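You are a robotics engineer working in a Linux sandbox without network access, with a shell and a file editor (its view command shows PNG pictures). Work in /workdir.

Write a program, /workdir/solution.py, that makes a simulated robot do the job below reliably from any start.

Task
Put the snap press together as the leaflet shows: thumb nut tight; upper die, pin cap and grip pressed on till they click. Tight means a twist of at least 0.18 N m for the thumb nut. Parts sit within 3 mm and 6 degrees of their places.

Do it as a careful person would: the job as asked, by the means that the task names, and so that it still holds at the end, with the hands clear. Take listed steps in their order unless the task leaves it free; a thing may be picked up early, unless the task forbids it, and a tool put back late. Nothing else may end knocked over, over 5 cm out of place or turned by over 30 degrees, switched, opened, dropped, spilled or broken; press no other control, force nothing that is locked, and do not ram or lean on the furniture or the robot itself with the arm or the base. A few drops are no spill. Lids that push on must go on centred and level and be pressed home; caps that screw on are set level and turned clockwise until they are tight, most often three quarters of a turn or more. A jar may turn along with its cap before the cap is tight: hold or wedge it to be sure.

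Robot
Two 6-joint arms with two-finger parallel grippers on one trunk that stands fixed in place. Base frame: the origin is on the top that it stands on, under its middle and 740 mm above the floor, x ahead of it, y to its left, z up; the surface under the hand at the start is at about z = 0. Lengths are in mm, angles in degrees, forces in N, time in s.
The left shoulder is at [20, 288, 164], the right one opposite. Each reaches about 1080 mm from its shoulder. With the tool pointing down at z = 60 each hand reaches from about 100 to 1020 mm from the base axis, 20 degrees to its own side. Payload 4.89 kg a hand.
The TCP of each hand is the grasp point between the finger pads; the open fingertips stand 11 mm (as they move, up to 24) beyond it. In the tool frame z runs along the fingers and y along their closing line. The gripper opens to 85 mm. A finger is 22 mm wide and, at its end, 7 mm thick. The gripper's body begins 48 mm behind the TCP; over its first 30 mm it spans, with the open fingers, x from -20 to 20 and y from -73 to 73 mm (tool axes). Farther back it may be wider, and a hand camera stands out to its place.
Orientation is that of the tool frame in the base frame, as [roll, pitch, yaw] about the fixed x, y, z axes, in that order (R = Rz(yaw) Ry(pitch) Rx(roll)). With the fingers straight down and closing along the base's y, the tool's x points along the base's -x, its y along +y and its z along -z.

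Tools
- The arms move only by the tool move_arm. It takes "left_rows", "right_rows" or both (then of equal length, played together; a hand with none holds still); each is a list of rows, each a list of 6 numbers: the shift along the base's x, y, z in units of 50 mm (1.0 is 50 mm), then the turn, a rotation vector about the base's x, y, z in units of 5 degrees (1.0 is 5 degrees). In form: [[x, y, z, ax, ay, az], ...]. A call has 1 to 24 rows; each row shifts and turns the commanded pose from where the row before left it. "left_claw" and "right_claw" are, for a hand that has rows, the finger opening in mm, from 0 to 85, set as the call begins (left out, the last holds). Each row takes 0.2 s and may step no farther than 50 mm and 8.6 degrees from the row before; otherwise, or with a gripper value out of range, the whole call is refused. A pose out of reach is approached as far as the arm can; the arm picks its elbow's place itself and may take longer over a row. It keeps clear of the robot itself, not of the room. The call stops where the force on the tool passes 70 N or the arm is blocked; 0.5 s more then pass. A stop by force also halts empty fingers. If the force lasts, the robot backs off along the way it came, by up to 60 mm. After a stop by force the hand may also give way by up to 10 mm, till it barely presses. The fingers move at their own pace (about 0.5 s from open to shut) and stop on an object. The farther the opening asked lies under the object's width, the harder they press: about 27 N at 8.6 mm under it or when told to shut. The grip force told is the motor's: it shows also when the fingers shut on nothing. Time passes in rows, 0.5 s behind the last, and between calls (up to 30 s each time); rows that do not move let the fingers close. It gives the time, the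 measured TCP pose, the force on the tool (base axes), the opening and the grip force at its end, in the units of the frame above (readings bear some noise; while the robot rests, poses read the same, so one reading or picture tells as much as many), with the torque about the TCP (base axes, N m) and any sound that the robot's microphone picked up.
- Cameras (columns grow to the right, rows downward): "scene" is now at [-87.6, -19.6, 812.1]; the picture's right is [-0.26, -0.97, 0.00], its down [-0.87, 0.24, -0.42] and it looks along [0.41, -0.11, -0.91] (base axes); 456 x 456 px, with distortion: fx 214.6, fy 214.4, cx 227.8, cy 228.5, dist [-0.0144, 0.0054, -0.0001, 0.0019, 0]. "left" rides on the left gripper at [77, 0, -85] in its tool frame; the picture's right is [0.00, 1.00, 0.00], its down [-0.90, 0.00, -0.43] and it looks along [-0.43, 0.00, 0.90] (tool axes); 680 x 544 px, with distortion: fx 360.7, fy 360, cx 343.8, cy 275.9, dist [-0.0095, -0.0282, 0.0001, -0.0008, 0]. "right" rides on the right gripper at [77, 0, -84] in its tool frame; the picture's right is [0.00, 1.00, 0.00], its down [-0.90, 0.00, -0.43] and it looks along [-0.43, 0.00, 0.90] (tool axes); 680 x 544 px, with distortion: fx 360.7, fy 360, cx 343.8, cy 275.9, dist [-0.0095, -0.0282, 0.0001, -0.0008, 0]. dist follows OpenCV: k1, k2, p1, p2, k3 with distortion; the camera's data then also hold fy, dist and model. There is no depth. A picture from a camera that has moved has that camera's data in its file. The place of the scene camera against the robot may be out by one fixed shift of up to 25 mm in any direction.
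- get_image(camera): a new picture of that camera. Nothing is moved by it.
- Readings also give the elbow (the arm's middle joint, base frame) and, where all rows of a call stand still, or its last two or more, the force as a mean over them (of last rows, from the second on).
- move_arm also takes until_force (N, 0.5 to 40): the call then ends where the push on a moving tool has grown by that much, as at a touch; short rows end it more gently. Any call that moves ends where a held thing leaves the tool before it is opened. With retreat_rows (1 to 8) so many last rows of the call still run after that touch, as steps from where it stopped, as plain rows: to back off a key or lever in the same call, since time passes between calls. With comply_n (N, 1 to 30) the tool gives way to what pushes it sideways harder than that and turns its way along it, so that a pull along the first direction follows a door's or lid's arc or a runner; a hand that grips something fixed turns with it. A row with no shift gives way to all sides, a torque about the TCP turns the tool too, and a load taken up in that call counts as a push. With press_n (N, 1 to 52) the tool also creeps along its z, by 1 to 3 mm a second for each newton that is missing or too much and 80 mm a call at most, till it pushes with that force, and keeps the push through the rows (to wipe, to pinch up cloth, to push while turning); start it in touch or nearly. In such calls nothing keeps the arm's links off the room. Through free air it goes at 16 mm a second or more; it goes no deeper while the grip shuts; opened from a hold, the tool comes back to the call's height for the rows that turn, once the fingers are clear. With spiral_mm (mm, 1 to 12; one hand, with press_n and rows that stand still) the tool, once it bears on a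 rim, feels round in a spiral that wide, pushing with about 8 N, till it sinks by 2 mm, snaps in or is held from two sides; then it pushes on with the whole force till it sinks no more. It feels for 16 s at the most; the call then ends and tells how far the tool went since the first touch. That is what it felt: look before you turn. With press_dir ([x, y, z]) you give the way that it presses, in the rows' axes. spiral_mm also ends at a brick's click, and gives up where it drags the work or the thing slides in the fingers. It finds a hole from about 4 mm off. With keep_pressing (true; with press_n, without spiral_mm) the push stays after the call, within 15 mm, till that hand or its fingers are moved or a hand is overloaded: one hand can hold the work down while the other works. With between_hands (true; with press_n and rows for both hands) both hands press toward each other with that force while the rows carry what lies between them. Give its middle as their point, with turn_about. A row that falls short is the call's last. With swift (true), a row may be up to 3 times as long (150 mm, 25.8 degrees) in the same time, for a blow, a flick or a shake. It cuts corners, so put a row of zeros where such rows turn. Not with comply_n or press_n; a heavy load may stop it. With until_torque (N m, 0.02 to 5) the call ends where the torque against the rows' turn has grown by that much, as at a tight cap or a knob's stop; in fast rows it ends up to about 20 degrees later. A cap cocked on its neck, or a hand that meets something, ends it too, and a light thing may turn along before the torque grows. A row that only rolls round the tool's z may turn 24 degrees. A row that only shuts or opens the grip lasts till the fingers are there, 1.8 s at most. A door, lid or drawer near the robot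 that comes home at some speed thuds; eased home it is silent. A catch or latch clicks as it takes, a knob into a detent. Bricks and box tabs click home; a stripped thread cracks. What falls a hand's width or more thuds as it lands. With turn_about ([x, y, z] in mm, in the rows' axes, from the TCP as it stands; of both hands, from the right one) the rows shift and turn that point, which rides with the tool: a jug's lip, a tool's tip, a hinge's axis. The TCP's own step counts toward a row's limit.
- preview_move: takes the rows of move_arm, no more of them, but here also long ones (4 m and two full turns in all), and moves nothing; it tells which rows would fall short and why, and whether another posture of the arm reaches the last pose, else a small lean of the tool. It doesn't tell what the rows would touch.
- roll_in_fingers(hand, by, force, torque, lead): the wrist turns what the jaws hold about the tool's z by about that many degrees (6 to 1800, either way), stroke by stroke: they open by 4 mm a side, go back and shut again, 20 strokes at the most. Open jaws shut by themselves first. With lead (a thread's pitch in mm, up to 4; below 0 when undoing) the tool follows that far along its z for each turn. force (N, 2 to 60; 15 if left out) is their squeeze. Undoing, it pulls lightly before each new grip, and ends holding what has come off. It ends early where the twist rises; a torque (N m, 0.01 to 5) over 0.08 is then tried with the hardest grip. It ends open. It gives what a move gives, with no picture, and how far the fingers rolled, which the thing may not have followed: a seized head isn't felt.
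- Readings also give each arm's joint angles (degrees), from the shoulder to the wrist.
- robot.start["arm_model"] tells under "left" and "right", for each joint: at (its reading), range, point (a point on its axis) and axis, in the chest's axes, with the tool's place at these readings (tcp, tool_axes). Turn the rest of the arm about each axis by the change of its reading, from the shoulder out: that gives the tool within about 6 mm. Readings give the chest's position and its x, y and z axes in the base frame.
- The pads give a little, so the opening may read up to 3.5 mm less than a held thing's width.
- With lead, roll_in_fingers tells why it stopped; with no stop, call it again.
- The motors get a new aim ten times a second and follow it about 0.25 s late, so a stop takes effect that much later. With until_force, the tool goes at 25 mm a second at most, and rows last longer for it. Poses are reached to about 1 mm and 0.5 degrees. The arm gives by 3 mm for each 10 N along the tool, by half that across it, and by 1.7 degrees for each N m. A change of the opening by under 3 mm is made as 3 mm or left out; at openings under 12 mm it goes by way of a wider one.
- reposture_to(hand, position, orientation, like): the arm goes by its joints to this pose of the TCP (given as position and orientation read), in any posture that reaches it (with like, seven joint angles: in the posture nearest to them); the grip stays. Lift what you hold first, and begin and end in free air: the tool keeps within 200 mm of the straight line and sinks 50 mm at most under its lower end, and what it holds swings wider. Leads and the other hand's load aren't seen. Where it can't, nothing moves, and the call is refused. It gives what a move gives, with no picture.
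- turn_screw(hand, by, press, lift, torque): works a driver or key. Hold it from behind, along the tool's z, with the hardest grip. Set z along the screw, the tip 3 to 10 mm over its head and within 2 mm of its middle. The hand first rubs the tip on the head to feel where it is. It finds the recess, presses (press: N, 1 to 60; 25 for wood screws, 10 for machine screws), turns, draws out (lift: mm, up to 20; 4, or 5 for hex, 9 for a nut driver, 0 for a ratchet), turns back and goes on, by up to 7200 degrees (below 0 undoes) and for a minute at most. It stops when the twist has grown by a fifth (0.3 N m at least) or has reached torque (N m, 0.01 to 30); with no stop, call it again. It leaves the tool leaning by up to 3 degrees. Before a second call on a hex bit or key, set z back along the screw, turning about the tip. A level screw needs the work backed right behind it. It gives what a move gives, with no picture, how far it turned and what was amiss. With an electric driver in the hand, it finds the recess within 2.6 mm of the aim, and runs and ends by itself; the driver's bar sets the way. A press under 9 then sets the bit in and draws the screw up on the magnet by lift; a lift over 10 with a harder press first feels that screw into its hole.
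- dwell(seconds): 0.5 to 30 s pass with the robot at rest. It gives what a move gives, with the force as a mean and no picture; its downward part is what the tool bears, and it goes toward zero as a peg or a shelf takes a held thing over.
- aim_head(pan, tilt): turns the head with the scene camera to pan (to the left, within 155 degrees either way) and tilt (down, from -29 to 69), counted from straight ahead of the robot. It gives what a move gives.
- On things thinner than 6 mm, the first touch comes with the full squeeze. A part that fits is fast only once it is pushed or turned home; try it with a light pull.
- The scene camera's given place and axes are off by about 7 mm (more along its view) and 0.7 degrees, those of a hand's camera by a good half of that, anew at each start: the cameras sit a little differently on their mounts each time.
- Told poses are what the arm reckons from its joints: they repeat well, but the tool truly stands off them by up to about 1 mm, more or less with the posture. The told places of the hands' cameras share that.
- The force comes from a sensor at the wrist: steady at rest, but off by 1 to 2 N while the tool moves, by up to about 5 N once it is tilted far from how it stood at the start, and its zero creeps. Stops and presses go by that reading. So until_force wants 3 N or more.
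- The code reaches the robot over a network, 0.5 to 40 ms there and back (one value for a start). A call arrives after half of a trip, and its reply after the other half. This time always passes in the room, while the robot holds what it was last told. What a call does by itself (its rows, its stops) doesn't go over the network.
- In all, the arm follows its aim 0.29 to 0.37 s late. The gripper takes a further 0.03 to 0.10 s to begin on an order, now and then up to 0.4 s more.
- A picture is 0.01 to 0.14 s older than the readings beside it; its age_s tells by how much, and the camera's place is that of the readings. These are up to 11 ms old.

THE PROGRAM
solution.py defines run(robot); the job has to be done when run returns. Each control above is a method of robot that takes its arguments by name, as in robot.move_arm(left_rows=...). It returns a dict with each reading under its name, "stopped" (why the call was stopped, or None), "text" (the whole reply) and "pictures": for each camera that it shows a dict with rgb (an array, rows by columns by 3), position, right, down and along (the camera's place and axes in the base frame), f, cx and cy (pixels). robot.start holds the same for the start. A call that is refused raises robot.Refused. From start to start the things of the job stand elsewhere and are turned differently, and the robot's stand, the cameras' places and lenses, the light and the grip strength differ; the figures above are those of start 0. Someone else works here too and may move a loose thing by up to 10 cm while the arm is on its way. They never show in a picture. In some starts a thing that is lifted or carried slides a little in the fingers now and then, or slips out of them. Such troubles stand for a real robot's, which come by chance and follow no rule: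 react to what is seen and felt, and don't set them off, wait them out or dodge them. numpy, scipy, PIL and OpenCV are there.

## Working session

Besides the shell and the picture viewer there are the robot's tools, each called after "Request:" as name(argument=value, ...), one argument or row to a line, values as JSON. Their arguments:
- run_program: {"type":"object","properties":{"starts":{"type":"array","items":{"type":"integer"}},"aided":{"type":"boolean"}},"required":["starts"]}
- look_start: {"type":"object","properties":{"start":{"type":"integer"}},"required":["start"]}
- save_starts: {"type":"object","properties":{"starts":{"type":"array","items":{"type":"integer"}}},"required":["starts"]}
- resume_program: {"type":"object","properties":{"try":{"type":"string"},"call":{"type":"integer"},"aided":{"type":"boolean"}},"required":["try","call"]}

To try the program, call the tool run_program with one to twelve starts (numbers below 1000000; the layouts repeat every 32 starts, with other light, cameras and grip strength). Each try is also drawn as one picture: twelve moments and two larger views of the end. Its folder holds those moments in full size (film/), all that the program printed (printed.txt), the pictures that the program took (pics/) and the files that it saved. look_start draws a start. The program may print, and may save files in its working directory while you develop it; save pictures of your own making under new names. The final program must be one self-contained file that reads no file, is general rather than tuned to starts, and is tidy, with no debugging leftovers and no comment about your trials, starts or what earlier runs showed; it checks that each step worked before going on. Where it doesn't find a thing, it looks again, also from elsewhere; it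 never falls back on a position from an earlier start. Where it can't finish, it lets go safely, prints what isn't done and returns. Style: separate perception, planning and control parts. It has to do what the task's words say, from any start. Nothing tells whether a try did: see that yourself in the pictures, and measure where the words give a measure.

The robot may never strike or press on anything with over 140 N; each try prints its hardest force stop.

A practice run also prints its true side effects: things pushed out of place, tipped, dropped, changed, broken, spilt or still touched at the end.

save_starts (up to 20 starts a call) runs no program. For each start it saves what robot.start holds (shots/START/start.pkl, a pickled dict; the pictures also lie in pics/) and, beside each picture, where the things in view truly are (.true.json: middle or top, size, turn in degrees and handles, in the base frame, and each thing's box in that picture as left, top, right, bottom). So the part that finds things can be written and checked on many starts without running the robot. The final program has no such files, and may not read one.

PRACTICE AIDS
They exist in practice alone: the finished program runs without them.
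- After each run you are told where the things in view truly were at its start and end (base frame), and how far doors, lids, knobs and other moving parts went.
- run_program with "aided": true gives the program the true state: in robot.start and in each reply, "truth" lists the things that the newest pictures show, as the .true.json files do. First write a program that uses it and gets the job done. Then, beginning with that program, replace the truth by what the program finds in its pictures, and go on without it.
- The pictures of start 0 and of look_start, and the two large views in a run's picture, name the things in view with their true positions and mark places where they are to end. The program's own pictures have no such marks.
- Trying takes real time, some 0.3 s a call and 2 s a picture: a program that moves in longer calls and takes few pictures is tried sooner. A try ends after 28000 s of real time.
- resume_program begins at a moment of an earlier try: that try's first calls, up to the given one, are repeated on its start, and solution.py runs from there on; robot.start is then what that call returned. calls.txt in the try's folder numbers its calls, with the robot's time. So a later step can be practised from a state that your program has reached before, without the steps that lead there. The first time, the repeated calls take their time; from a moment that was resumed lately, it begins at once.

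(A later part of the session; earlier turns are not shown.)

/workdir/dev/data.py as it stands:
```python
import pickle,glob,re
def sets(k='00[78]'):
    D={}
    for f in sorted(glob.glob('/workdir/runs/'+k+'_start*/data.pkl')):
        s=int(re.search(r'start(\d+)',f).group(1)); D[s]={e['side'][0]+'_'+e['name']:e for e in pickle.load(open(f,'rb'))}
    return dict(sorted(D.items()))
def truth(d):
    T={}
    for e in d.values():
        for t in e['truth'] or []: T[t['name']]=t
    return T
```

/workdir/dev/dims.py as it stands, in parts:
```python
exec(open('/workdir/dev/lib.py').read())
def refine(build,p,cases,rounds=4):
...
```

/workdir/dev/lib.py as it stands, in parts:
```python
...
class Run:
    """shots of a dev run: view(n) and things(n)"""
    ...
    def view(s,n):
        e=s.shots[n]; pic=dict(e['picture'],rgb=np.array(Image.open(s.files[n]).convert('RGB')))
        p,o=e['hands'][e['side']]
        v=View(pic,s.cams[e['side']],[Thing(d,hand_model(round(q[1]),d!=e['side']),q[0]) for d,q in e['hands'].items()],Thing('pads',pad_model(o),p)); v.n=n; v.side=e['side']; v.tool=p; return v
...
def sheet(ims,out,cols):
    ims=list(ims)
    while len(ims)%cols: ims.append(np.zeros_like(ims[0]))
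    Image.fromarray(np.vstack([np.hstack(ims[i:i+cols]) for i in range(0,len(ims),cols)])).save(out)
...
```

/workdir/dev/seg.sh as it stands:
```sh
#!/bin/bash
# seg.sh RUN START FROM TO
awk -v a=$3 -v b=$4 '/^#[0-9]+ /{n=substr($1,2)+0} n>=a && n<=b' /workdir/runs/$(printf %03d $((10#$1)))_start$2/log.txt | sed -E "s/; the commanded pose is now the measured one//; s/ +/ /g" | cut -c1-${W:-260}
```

```bash
cd /workdir && W=260 dev/seg.sh 045 128 0 290
```

```text
#10 t7 search 0.67 press c[ 329.68 -109.63 106.65] ax[0. 0. 1.] err[-0.32 10.37 8.65] tilt 0 2s
#50 t50 calib 0.55 press c[ 329.72 -109.58 106.65] ax[ 0. -0. 1.] err[-0.28 10.42 8.65] tilt 0 [ -0.21 0.17 -11.03 -0.22 0.24 0.38] [-1.12 -1.43 3.64 -0.03 0.06 0.15]
#50 t50 search 0.65 leaflet c[ 546.91 -357.71 131.41] ax[0. 0. 1.] err[-24.09 -0.71 -1.59] tilt 0 5s
#50 t50 search 0.67 small board c[344.46 120.34 14.85] ax[0. 0. 1.] err[-0.54 -0.66 -0.15] tilt 0 6s
#50 t50 search 0.54 lever board c[ 333.75 -399.59 14.85] ax[-0. 0. 1.] err[-1.25 -1.59 -0.15] tilt 0 8s
#50 t50 search 0.56 edge guide c[ 304.99 -358.68 20.4 ] ax[-0.48 0.04 0.87] err[ 2.99 -1.68 -5.6 ] tilt 38 15s
#50 t50 search 0.54 press lever c[ 410.51 -360.09 27.58] ax[-0.17 0.01 0.99] err[ 0.51 22.91 -12.42] tilt 65 8s
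#50 t50 search 0.62 lever grip c[ 277.35 -504.55 18.96] ax[-0.05 1. 0.06] err[-1.65 -1.55 -0.04] tilt 87 8s
#50 t50 search 0.46 pivot pin c[ 254.18 -329.8 33.98] ax[ 0. -0. 1.] err[-0.82 -1.8 -0.02] tilt 180 10s
#50 t50 search 0.67 guide bushing c[331.51 199.93 26.35] ax[-0. -0. 1.] err[ 0.51 -1.07 -0.65] tilt 0 10s
#50 t50 search 0.74 thumb nut c[216.12 119.15 7. ] ax[-0. -0. 1.] err[ 0.12 -0.85 -1. ] tilt 0 11s
#50 t50 search 0.58 pin cap c[ 260.08 -422.25 14.02] ax[-0. -0. 1.] err[-0.92 -2.25 -0.98] tilt 0 11s
#50 t50 search 0.44 return spring c[426.98 15.12 12.36] ax[-0.43 0.49 0.76] err[-2.02 -1.88 2.36] tilt 90 8s
#50 t50 == state survey
#58 t88 search 0.60 edge guide c[ 306.04 -356.28 18.79] ax[-0.64 0.03 0.77] err[ 4.04 0.72 -7.21] tilt 38 9s
#58 t88 plan none 70s
#58 t88 plan right w28.1 to press[ 420.05 -605.84 8.92] tip r7.2 h73.1 pick h-68 t22 camup 61s
#64 t123 follow 0.44 d[-0.34 -0.62 -0.77] edge guide c[ 305.7 -356.9 18.02] ax[-0.64 0.03 0.77] err[ 3.7 0.1 -7.98] tilt 38
#68 t129 follow 0.35 d[-0.19 0.18 -0.71] edge guide c[ 305.51 -356.72 17.31] ax[-0.64 0.03 0.77] err[ 3.51 0.28 -8.69] tilt 38
#72 t136 TROUBLE edge guide : the edge guide didn't come with the fingers @ ['step', 'mount', 'fetch', 'pick'] l:[499.4 308.8 400.5] h135 t0 camup o85.2 F[ 0.1 0.1 -0.5] r:[ 296.4 -256.7 96.6] h-67 t22 camup o36.0 F[ 0. 0.1 -0.3]
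#72 t136 == state trouble
#79 t143 press [0.57] [ 329.96 -120.75 0.02 0.01 0.01 -0.09] [330.0, -120.0, 98.0]
#88 t153 search 0.50 edge guide c[ 298.85 -358.96 22.7 ] ax[-0.96 0.06 0.27] err[ 2.85 0.04 -0.3 ] tilt 90 4s
#96 t164 search 0.60 edge guide c[ 303.31 -357.66 22.16] ax[-1. 0.06 -0.02] err[ 7.31 1.34 -0.84] tilt 90 4s
#96 t164 plan none 29s
#96 t164 plan none 38s
#96 t164 plan none 35s
#96 t164 TROUBLE edge guide : there is no way to take the edge guide @ ['step', 'mount', 'fetch', 'next_move', 'next_move', 'next_move'] l:[311.5 -41.3 297.8] h-75 t20 camdn o85.2 F[0.4 0.1 0.9] r:[ 251.7 -278.2 98.4] h-59 t40 camup o85.2 F[ 0. -0.8 1.2]
#96 t164 == state trouble
#102 t199 press [0.58] [ 330.55 -120.64 0.06 0.01 -0. -0.11] [330.0, -120.0, 98.0]
#110 t206 search 0.65 edge guide c[ 303.3 -358.89 22.22] ax[-1. 0.05 -0.01] err[ 7.3 0.11 -0.78] tilt 90 4s
#110 t206 plan none 31s
#110 t206 plan none 30s
#110 t206 plan none 29s
#110 t206 plan none 46s
#110 t206 TROUBLE edge guide : there is no way to take the edge guide @ ['step', 'mount', 'fetch', 'next_move', 'next_move', 'next_move', 'next_move'] l:[312.1 -41.6 299.1] h-75 t20 camdn o85.2 F[ 0.2 -0.2 0.3] r:[ 311.1 -386. 138.5] h105 t25 camdn o85.2 F[-0.
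#110 t206 == state trouble
#152 t282 press [0.64, 0.56, 0.69, 0.61, 0.55, 0.69] [ 330.11 -120.63 0.06 -0.04 0.01 -0.08] [330.0, -120.0, 98.0]
#152 t282 search 0.73 leaflet c[ 547.37 -357.58 131.41] ax[ 0. -0. 1.] err[-23.63 -0.58 -1.59] tilt 0 4s
#152 t282 search 0.71 small board c[344.82 120.39 14.85] ax[-0. 0. 1.] err[-0.18 -0.61 -0.15] tilt 0 9s
#152 t282 search 0.59 lever board c[ 334.55 -399.98 14.85] ax[ 0. -0. 1.] err[-1.45 -0.98 -0.15] tilt 0 13s
#152 t282 search 0.57 edge guide c[ 302.85 -360.01 26.95] ax[-1. 0.07 -0.05] err[ 6.85 -1.01 3.95] tilt 90 21s
#152 t282 search 0.56 press lever c[ 410.14 -360.35 27.31] ax[-0.01 0. 1. ] err[ -0.86 22.65 -12.69] tilt 65 14s
#152 t282 search 0.60 lever grip c[ 277.65 -504.73 18.09] ax[-0.05 1. 0.05] err[-1.35 -1.73 -0.91] tilt 87 11s
#152 t282 search 0.54 pivot pin c[ 254.94 -329.63 33.39] ax[-0. -0. 1.] err[-1.06 -0.63 -0.61] tilt 180 9s
#152 t282 search 0.71 guide bushing c[331.88 200.36 26.22] ax[-0. -0. 1.] err[ 0.88 -0.64 -0.78] tilt 0 6s
#152 t282 search 0.75 thumb nut c[216.27 119.34 6.78] ax[-0. -0. 1.] err[ 0.27 -0.66 -1.22] tilt 0 6s
#152 t282 search 0.62 pin cap c[ 259.58 -421.14 15.73] ax[-0.11 0.08 0.99] err[-2.42 -0.14 0.73] tilt 0 7s
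#152 t282 search 0.49 return spring c[427.47 15.53 11.39] ax[-0.06 -1. 0.05] err[-1.53 -1.47 1.39] tilt 90 4s
#158 t319 press [0.56] [ 330.32 -120.59 0.07 0.02 -0.01 -0.06] [330.0, -120.0, 98.0]
#166 t325 search 0.66 edge guide c[ 302.8 -358.73 23.1 ] ax[-1. 0.05 -0.02] err[6.8 0.27 0.1 ] tilt 90 4s
#166 t325 plan right w4.85 to press[452.76 354.19 13.88] tip r7.6 h21.7 pick h85 t20 camdn 32s
#171 t362 follow 0.73 d[ 1.21 0.51 -0.51] edge guide c[ 304.01 -358.22 22.6 ] ax[-1. 0.05 -0.01] err[ 8.01 0.78 -0.4 ] tilt 90
#174 t365 follow 0.60 d[-0.12 0.28 0.3 ] edge guide c[ 303.89 -357.94 22.9 ] ax[-1. 0.06 -0.02] err[ 7.89 1.06 -0.1 ] tilt 90
#177 t369 picked edge guide opening 4.8 cpu 1s
#177 t369 == state picked edge guide
#184 t390 [move_arm] {'until_force': 4} r:p[464.7 324.1 35.4] F[-1.2 -2. -0.6] T[ 0.25 0.02 -0.18] o5.3 g26.0 stop=stopped in row 11 (right hand): ASKED 
#184 t390 slide left 0.94 F[-1.2 -2. -0.6] off [ 0.03 -0.04 0.94 0.57 0.17 0.3 ]
#194 t403 search 0.59 edge guide c[461.34 357.84 3.15] ax[-0.01 0.01 1. ] err[ 0.34 -1.16 -8.85] tilt 1 4s
#194 t403 plan left w4 to seat tip r4.9 h21.7 pick h92 t29 camdn 1s
#203 t421 follow 0.51 d[-0.22 -0.06 -0.02] edge guide c[461.12 357.78 3.13] ax[-0.01 0.01 1. ] err[ 0.12 -1.22 -8.87] tilt 1
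#209 t429 follow 0.48 d[0.45 0.05 0.03] edge guide c[461.57 357.82 3.16] ax[-0.01 0.01 1. ] err[ 0.57 -1.18 -8.84] tilt 1
#215 t438 picked edge guide opening 4.1 cpu 2s
#215 t438 == state picked edge guide
#232 t475 press [0.54, 0.56, 0.55] [ 329.27 -121.4 -0.41 0. 0. -0.19] [330.0, -120.0, 98.0]
#232 t475 gauge 0.62 h180 t30 camdn views 3 d[-0.97 1.5 0.42] r[-0.54 -0.18 0.19] slack [0. 0. 0.] [ 2.6 0.28 -0.63] [ 1.03 -1.12 1.16] edge guide c[ 323.9 -117.42 72.91] ax[0. 0.01 1. ] err[-0.1 -1.42 -8.09] tilt 0 | host [0. 0. 0.]
#235 t483 [move_arm] {'until_force': 6} l:p[ 365.1 -128.7 62.5] F[-0.8 3.1 -0.5] T[-0.41 0.01 0.24] o4.1 g24.3 stop=stopped in row 17 (left hand): ASKED 
#235 t483 slide left 0.14 F[-0.8 3.1 -0.5] off [ 0.31 -0.22 0.14 -0.04 0.02 -0.29]
#241 t490 inspect [0.69, 0.55] off [ 0.16 -0.17 -0.26] edge guide c[ 324.71 -116.45 31.83] ax[-0. -0. 1.] err[-0.29 -1.45 -9.17] tilt 0
#241 t490 DONE edge guide
#241 t490 == state edge guide done
#250 t502 search 0.43 thumb nut c[216.59 118.32 7.28] ax[-0. -0. 1.] err[ 35.59 -74.68 -0.72] tilt 0 2s
#258 t512 search 0.08 thumb nut c[218.94 118.46 8.7 ] ax[ 0. -0. 1.] err[ 37.94 -74.54 0.7 ] tilt 0 0s
#258 t512 search 0.59 thumb nut c[180.46 192.14 6.17] ax[-0. -0. 1.] err[-0.54 -0.86 -1.83] tilt 0 5s
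#266 t529 search 0.80 thumb nut c[180.56 191.52 6.4 ] ax[-0. -0. 1.] err[-0.44 -1.48 -1.6 ] tilt 0 2s
#266 t529 plan left w28 to seat tip r7.8 h7.5 pick h90 t30 camdn 8s
#272 t551 follow 0.70 d[-0.54 0.3 0.95] thumb nut c[180.02 191.82 7.36] ax[-0. 0. 1.] err[-0.98 -1.18 -0.64] tilt 0
#278 t559 follow 0.66 d[ 0.03 -0.01 -0.09] thumb nut c[180.05 191.82 7.26] ax[-0. 0. 1.] err[-0.95 -1.18 -0.74] tilt 0
#281 t563 picked thumb nut opening 28.1 cpu 1s
#281 t563 == state picked thumb nut
```

```bash
cd /workdir && export OMP_NUM_THREADS=1; cat > /tmp/t88.py <<'EOF'
exec(open('/workdir/dev/lib.py').read())
R=Run(sys.argv[1]); ns=[int(a) for a in sys.argv[3:]] or list(R.shots)
print(list(R.shots))
ims=[]
for n in ns:
    v=R.view(n); im=(255*np.clip(v.image,0,1)**.75).astype(np.uint8).copy(); cv2.putText(im,f'{n}{v.side}',(5,20),0,.7,(0,255,255),2); ims.append(im)
sheet(ims,sys.argv[2],2 if len(ims)<5 else 3)
EOF
python3 /tmp/t88.py 045_start128 /tmp/a.png 54 58 64 68 88 96 2>&1 | tail -3; python3 /tmp/t88.py 045_start130 /tmp/b.png 85 | tail -1
```

```text
[6, 10, 16, 20, 24, 28, 34, 38, 42, 46, 50, 54, 58, 64, 68, 79, 84, 88, 92, 96, 102, 106, 110, 118, 122, 126, 130, 136, 140, 144, 148, 152, 158, 162, 166, 171, 174, 190, 194, 203, 209, 221, 226, 232, 239, 241, 246, 250, 254, 258, 262, 266, 272, 278, 288, 292, 297, 306, 308, 444, 446, 451, 456, 460, 465, 469, 479, 484, 489, 499, 501, 508, 512, 518, 523, 528, 535, 539, 543, 547, 551, 555, 559, 564, 569, 574, 578, 582, 586, 592, 597, 601, 605, 609]
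[6, 10, 16, 20, 24, 28, 32, 38, 42, 46, 50, 54, 58, 62, 68, 71, 85, 90, 94, 98, 102, 106, 110, 114, 118, 124, 128, 132, 136, 140, 144, 148, 152, 156, 160, 165, 169, 173, 177, 181, 187, 191, 195, 199, 203, 207, 212, 217, 222, 226, 230]
```

```bash
cd /workdir && export OMP_NUM_THREADS=1; python3 /tmp/t88.py 045_start130 /tmp/b.png 62 71 90 94 98 102 >/dev/null
```

```text
(no output)
```

View /tmp/a.png

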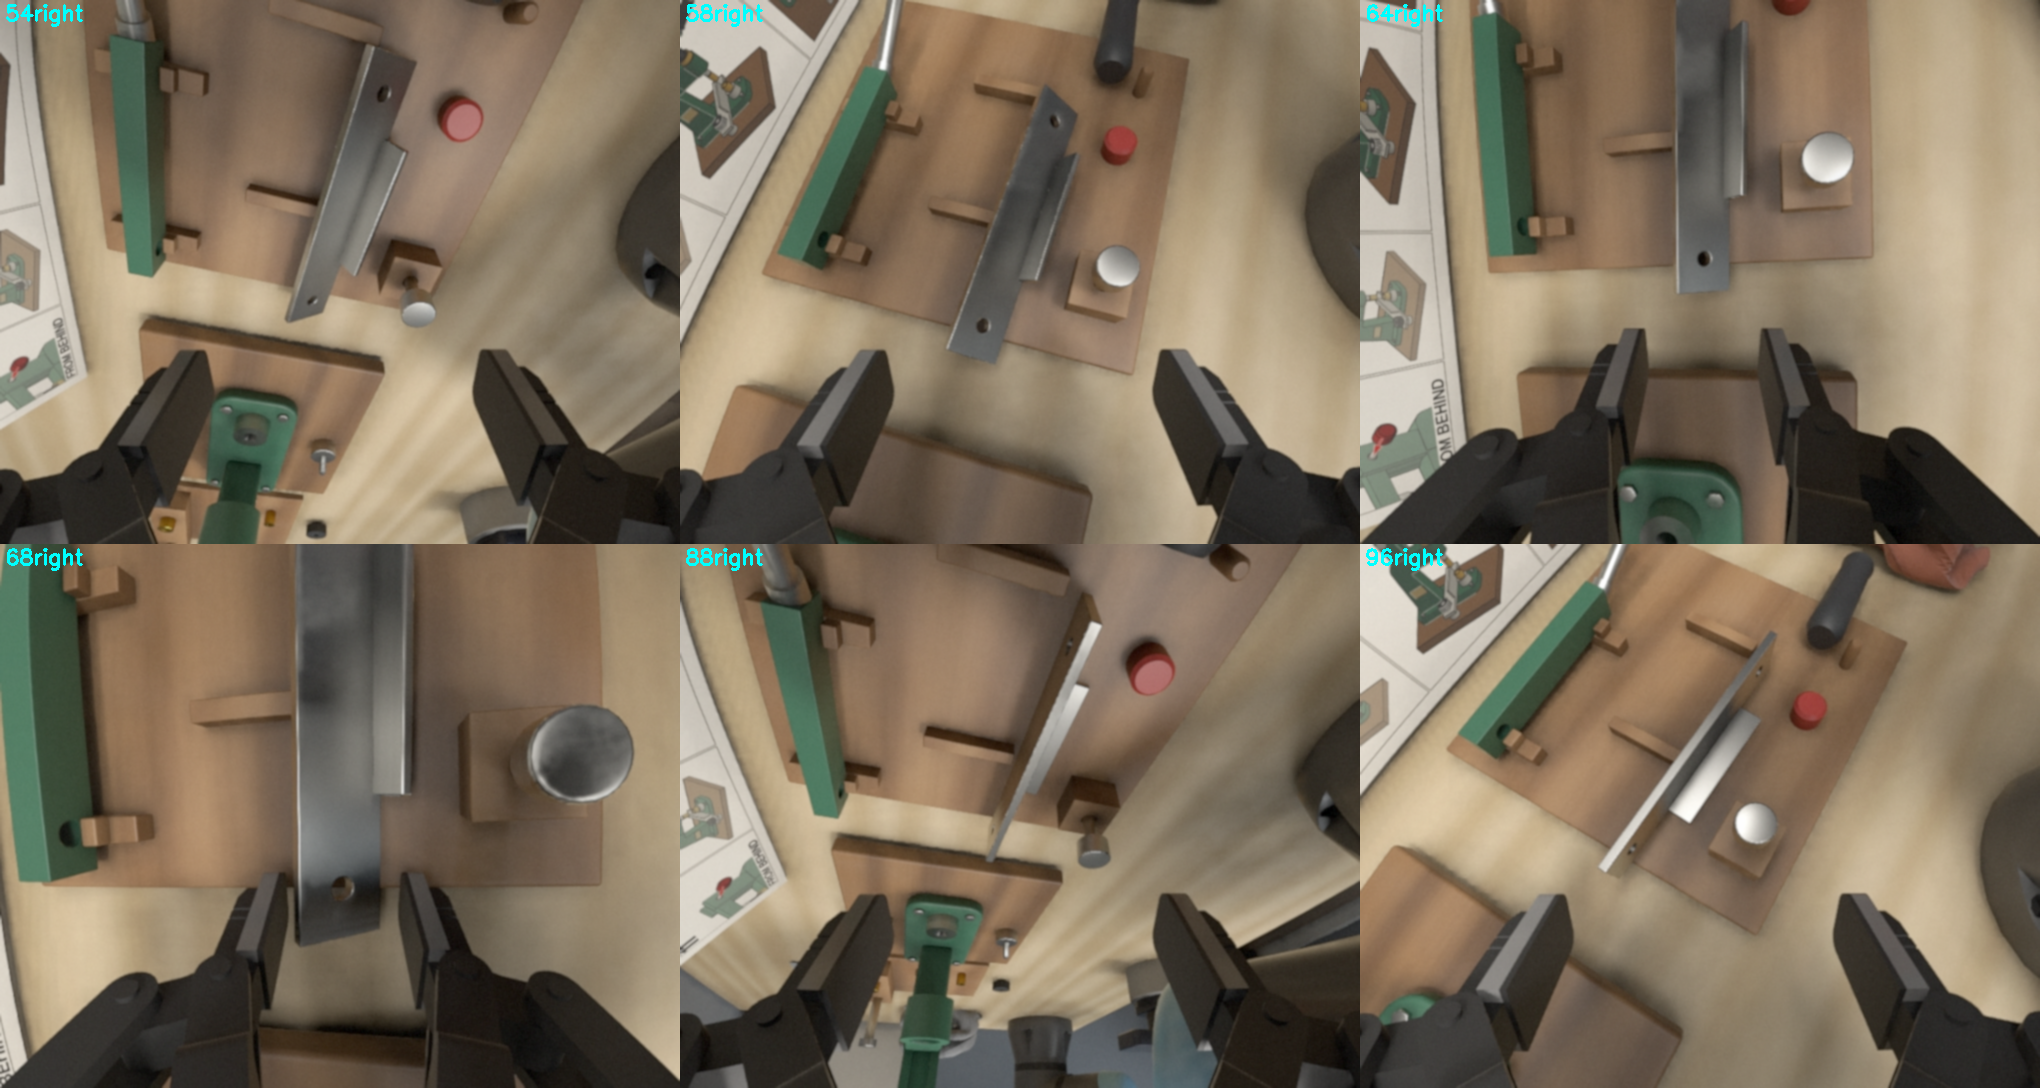

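View /tmp/b.png

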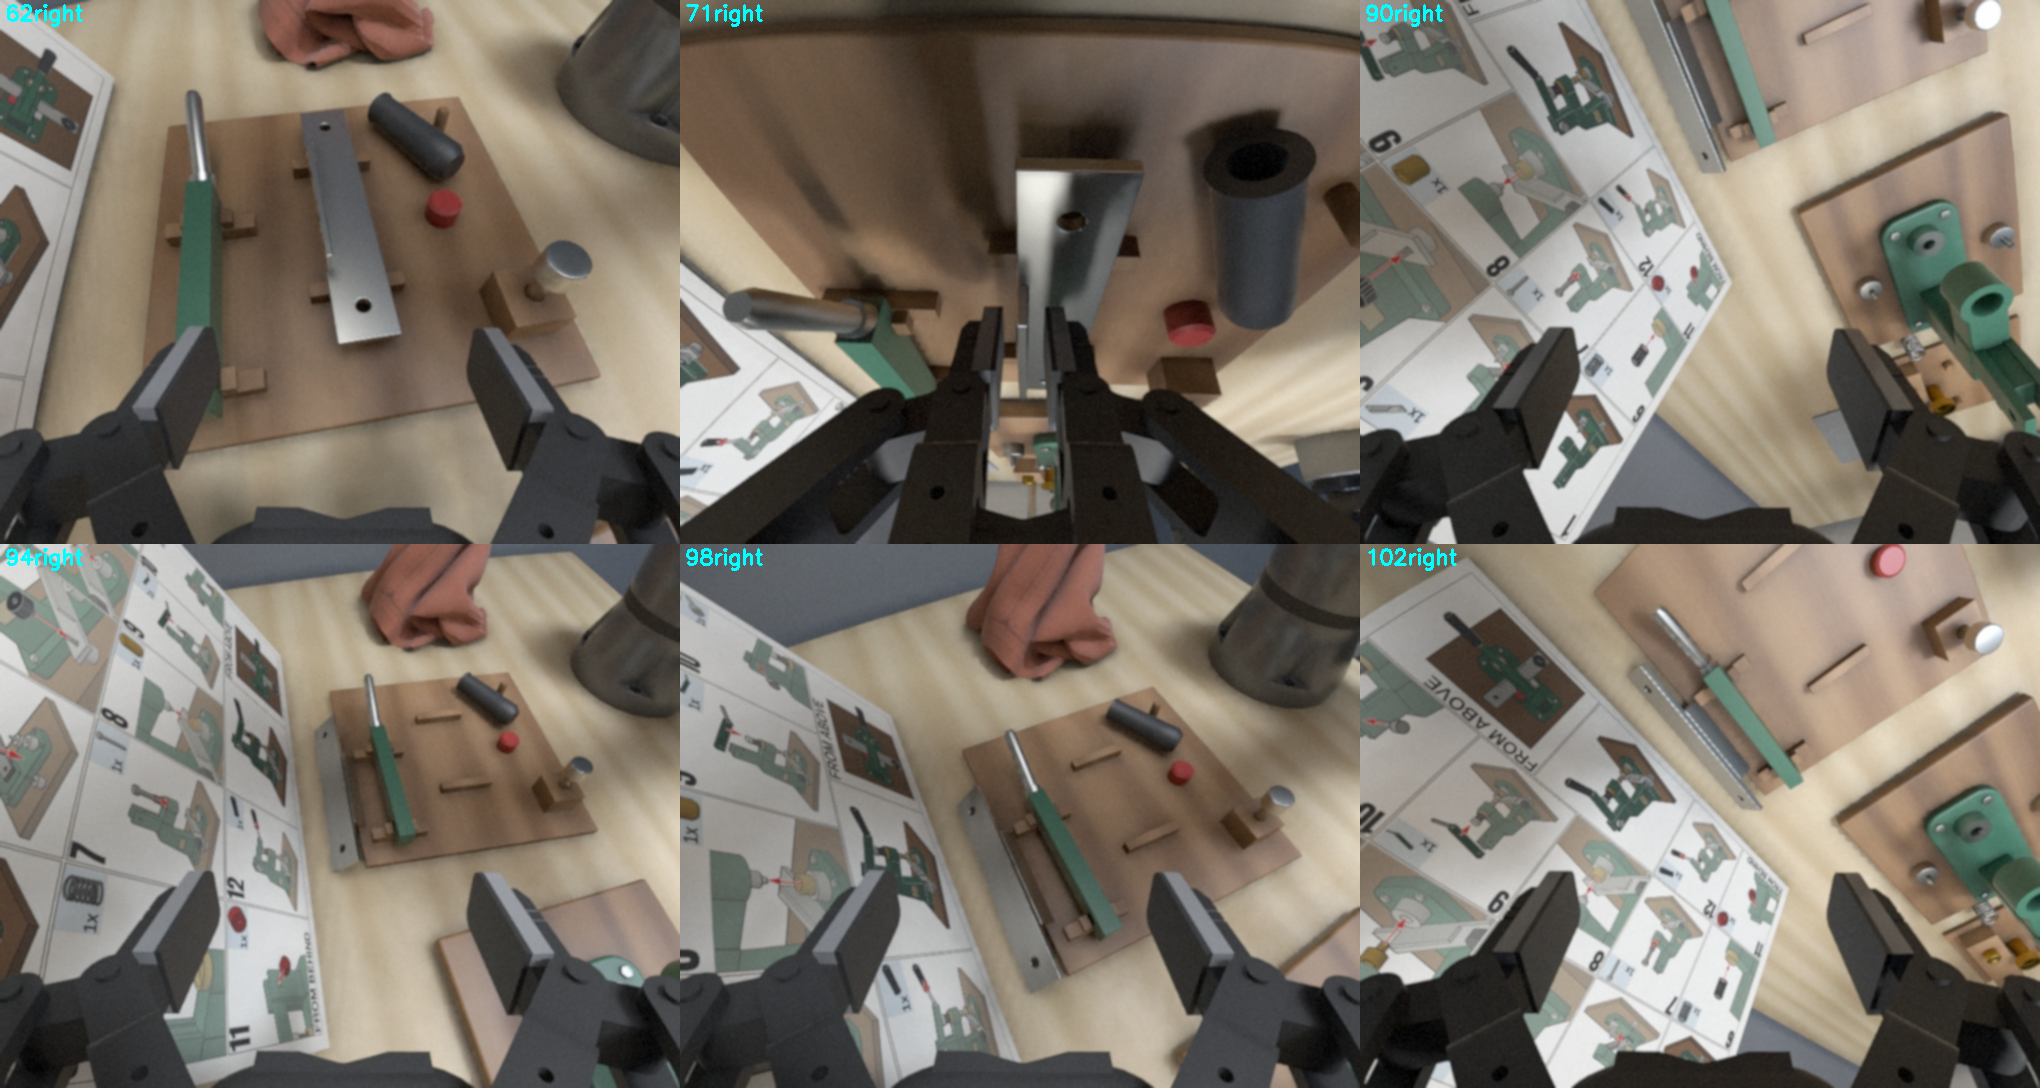

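```bash
cd /workdir && W=200 dev/seg.sh 045 130 140 240; W=220 dev/seg.sh 045 137 318 372; cat /tmp/t82.py
```

```text
#140 t233 search 0.43 edge guide c[650.68 527.46 35.12] ax[ 0.62 -0.74 0.24] err[190.68 862.46 28.12] tilt 133 14s
#148 t256 search 0.15 edge guide c[722.69 590.4 60.82] ax[-0.64 0.74 -0.18] err[262.69 925.4 53.82] tilt 133 2s
#156 t264 search 0.33 edge guide c[ 465.08 -335.12 16.75] ax[ 0.69 -0.04 0.72] err[ 5.08 -0.12 9.75] tilt 133 4s
#165 t276 search 0.44 edge guide c[ 465.18 -335.15 13.46] ax[ 0.72 -0.08 0.69] err[ 5.18 -0.15 6.46] tilt 133 3s
#173 t288 search 0.42 edge guide c[481.32 248.4 1.99] ax[ 0.15 -0. 0.99] err[ 21.32 583.4 -5.01] tilt 133 4s
#181 t296 search 0.44 edge guide c[480.1 250.81 8.72] ax[-0.07 -0.06 1. ] err[ 20.1 585.81 1.72] tilt 133 4s
#203 t322 search 0.41 edge guide c[725.37 -69.91 27.7 ] ax[-0.8 -0.18 0.57] err[265.37 265.09 20.7 ] tilt 133 12s
#212 t341 search 0.35 edge guide c[750.71 -99.25 5.53] ax[-0.4 -0. 0.92] err[290.71 235.75 -1.47] tilt 133 4s
#222 t360 search 0.32 edge guide c[ 752.79 -102.05 0.41] ax[-0.45 0. 0.89] err[292.79 232.95 -6.59] tilt 133 6s
#230 t373 search 0.26 edge guide c[347.59 457.24 4.88] ax[ 0.07 -0.03 1. ] err[-112.41 792.24 -2.12] tilt 133 5s
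#230 t373 TROUBLE edge guide : the edge guide is not to be found @ ['step', 'mount', 'fetch', 'locate'] l:[346.8 428.4 120.4] h90 t25 camdn o85.2 F[ 1.1 -0.4 -1.4] r:[ 500.7 -500.8 399.4] h-135 t0 cam
#230 t373 MOUNTED 0
#231 t373 VERDICT press [330.0, -70.0, 98.0] -90.0 {'guide': 303.8, 'b nut': 325.1, 'r die': 250.3, 'shing': 296.5, 'pring': 221.6, 'ram': 338.2, 'lever': 292.1, 't pin': 283.9, 'n cap': 354.8, ' grip
#231 t373 ^
 File "solution.py", line 2751, in attempt
 log('TROUBLE',*[x for x in a[:1] if isinstance(x,str)],':',e,'@',[x.name for x in traceback.extract_tb(e.__traceback__) if x.name not in('g','attempt')],*[f'{d[0]}:{h.pose[:3,3]} {dsc(h.pose)} o{h.op
 ~~~~^^^^^^^^^^^
 File "solution.py", line 2681, in mark
 pickle.dump(state_of(JOB),open(f'state{PX.n}.pkl','wb')); log('== state',label)
 ~~~~~~~~~~~^^^^^^^^^^^^^^^^^^^^^^^^^^^^^^^^^^^^^^^^^^^^^
_pickle.PicklingError: Can't pickle <class '<run_path>.Thing'>: import of module '<run_path>' failed

#231 t373 end
#318 t560 picked lower die opening 18.7 cpu 0s
#318 t560 == state picked lower die
#334 t584 press [0.55, 0.65, 0.57] [ 329.12 -122.03 0.36 0. 0.02 0.07] [329.0, -121.0, 98.0]
#334 t584 gauge 0.61 h130 t50 camup views 3 d[-0.19 -0.34 -1.11] r[0.09 1.37 0.07] slack [0. 0. 0.] [0.66 0.84 1.01] [ 0.41 -1.84 -0.25] lower die c[ 330.5 -156.33 59.71] ax[ 0.02 -0.02 1. ] err[ 0.5 -1.33 -0.29] tilt 2 
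#338 t590 [move_arm] {'until_force': 6} l:p[ 335.5 -165. 83. ] F[ 0.2 -0.7 -4. ] T[-0.1 0.06 0. ] o18.7 g38.5 stop=stopped in row 3 (left hand): ASKED 
#338 t590 slide left 14.21 F[ 0.2 -0.7 -4. ] off [-2.08 1.43 14.21 0.24 0.17 0.1 ]
#339 t608 [move_arm] {'press_n': 8, 'press_dir': [-0.0003736137753385672, 0.00017512649567646488, -0.9999999148716627], 'spiral_mm': 3} l:p[ 334.5 -166.3 67.7] F[ 9.7 -1.3 5.7] T[-0.1 -0.17 -0.05] o18.7 g39.2 stop= {'the
#339 t608 ["left joints allow a turn about the tool's z of: [170.0, -170.0]", 'the left tool went since the first touch: [-0.5, -0.9, -0.9]']
#340 t609 slide left -1.07 F[ 8.2 0.3 10.6] off [ 0. 0.08 -1.07 0.1 0.18 -0.12]
#346 t615 inspect [0.4, 0.42] off [-2.34 1.15 -3.93] lower die c[ 326.98 -155.93 39.99] ax[-0.01 -0.02 1. ] err[ 0.98 -0.93 -4.01] tilt 0
#346 t615 TROUBLE lower die : the lower die doesn't sit at its place @ ['step', 'mount', '_in', 'inspect'] l:[ 355.7 -193.7 76.9] h130 t50 camup o27.6 F[-0.6 0.1 0.4] r:[ 253. -135.6 92.2] h-15 t45 camup o85.3 F[ 0.2 -0.
#346 t615 == state trouble
#353 t625 press [0.68] [ 326.92 -121.36 -0.03 -0.01 0. -0.61] [327.0, -120.0, 98.0]
#362 t636 search 0.42 lower die c[ 324.56 -155.92 43.3 ] ax[-0. -0. 1.] err[-1.44 -0.92 -0.7 ] tilt 0 0s
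#372 t648 search 0.44 lower die c[ 324.62 -156.17 42.97] ax[-0. -0. 1.] err[-1.38 -1.17 -1.03] tilt 0 0s
#372 t648 DONE lower die
#372 t648 == state lower die done
# search benchmark: rank of the true place in the survey search (A) and the wide search (B)
exec(open('/workdir/dev/lib.py').read())
import multiprocessing as mp
def one(run):
    R=Run(run); st=min(glob.glob(R.dir+'/state*.pkl'),key=lambda f:int(re.findall(r'state(\d+)',f)[0])); n0=int(re.findall(r'state(\d+)',st)[0])
    V=[R.view(n) for n in sorted(R.shots) if n<=n0]; T={}
    for n in sorted(R.shots):
        if n<=n0: T.update(R.truth(n))
    job,shop=shop_of(st); y0=shop.press.pose[1,3]
    fixed=[t for t in shop.known if t.name in('press','press board','leaflet','small board','lever board') or t.name in NESTED]
    known=list(fixed); out=[]
    def rank(res,name):
        c=np.array(T[name]['centre'],float); vs=varied(res,9,1)
        k=next((i for i,(m,t) in enumerate(vs) if np.linalg.norm((t.centre-c)[:2])<(25 if name=='edge guide' else 14)),None)
        return (k, vs[k][0] if k is not None else 0, max([m for i,(m,t) in enumerate(vs) if i!=k]+[0]))
    for name in sorted(PARTS,key=lambda n:(MODELS[n].colour=='wire',-MODELS[n].radius)):
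        if name in NESTED or name not in T: continue
        t=time.time()
        if MODELS[name].colour in ('brass','red') and name in shop.things: known.append(shop.things[name]); continue
        res=search(Thing(name,MODELS[name],SAME),V,known,((150,490),(y0-500,y0+450),(8,44)),tried=shop.homes(name))
        a=rank(res,name); ta=time.time()-t; t=time.time()
        side='left' if T[name]['centre'][1]>y0 else 'right'
        W=[v for v in V if v.side==side][1:]
        res2=search(Thing(name,MODELS[name],SAME),W,fixed,((0,720),(y0-640,y0+640),(8,44)),tried=shop.homes(name))
        b=rank(res2,name)
        if res and res[0][0]>FOUND: known.append(res[0][1])
        out.append((run,name,T[name]['tilt'],a,ta,b,time.time()-t))
        print(run,name,T[name]['tilt'],'A',a[0],f'{a[1]:.2f}/{a[2]:.2f} {ta:.0f}s','B',b[0],f'{b[1]:.2f}/{b[2]:.2f} {time.time()-t:.0f}s',flush=True)
    return out
if __name__=='__main__':
    runs=sys.argv[1:] or [os.path.basename(d) for d in sorted(glob.glob('/workdir/runs/044_*')+glob.glob('/workdir/runs/040_*'))]
    with mp.Pool(2) as p: O=sum(p.map(one,runs,1),[])
    print('TOTAL',len(O),'A first',sum(o[3][0]==0 for o in O),'A top3',sum(o[3][0] in(0,1,2) for o in O),'B first',sum(o[5][0]==0 for o in O),'B top3',sum(o[5][0] in(0,1,2) for o in O),'time',np.mean([o[4] for o in O]),np.mean([o[6] for o in O]))
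```

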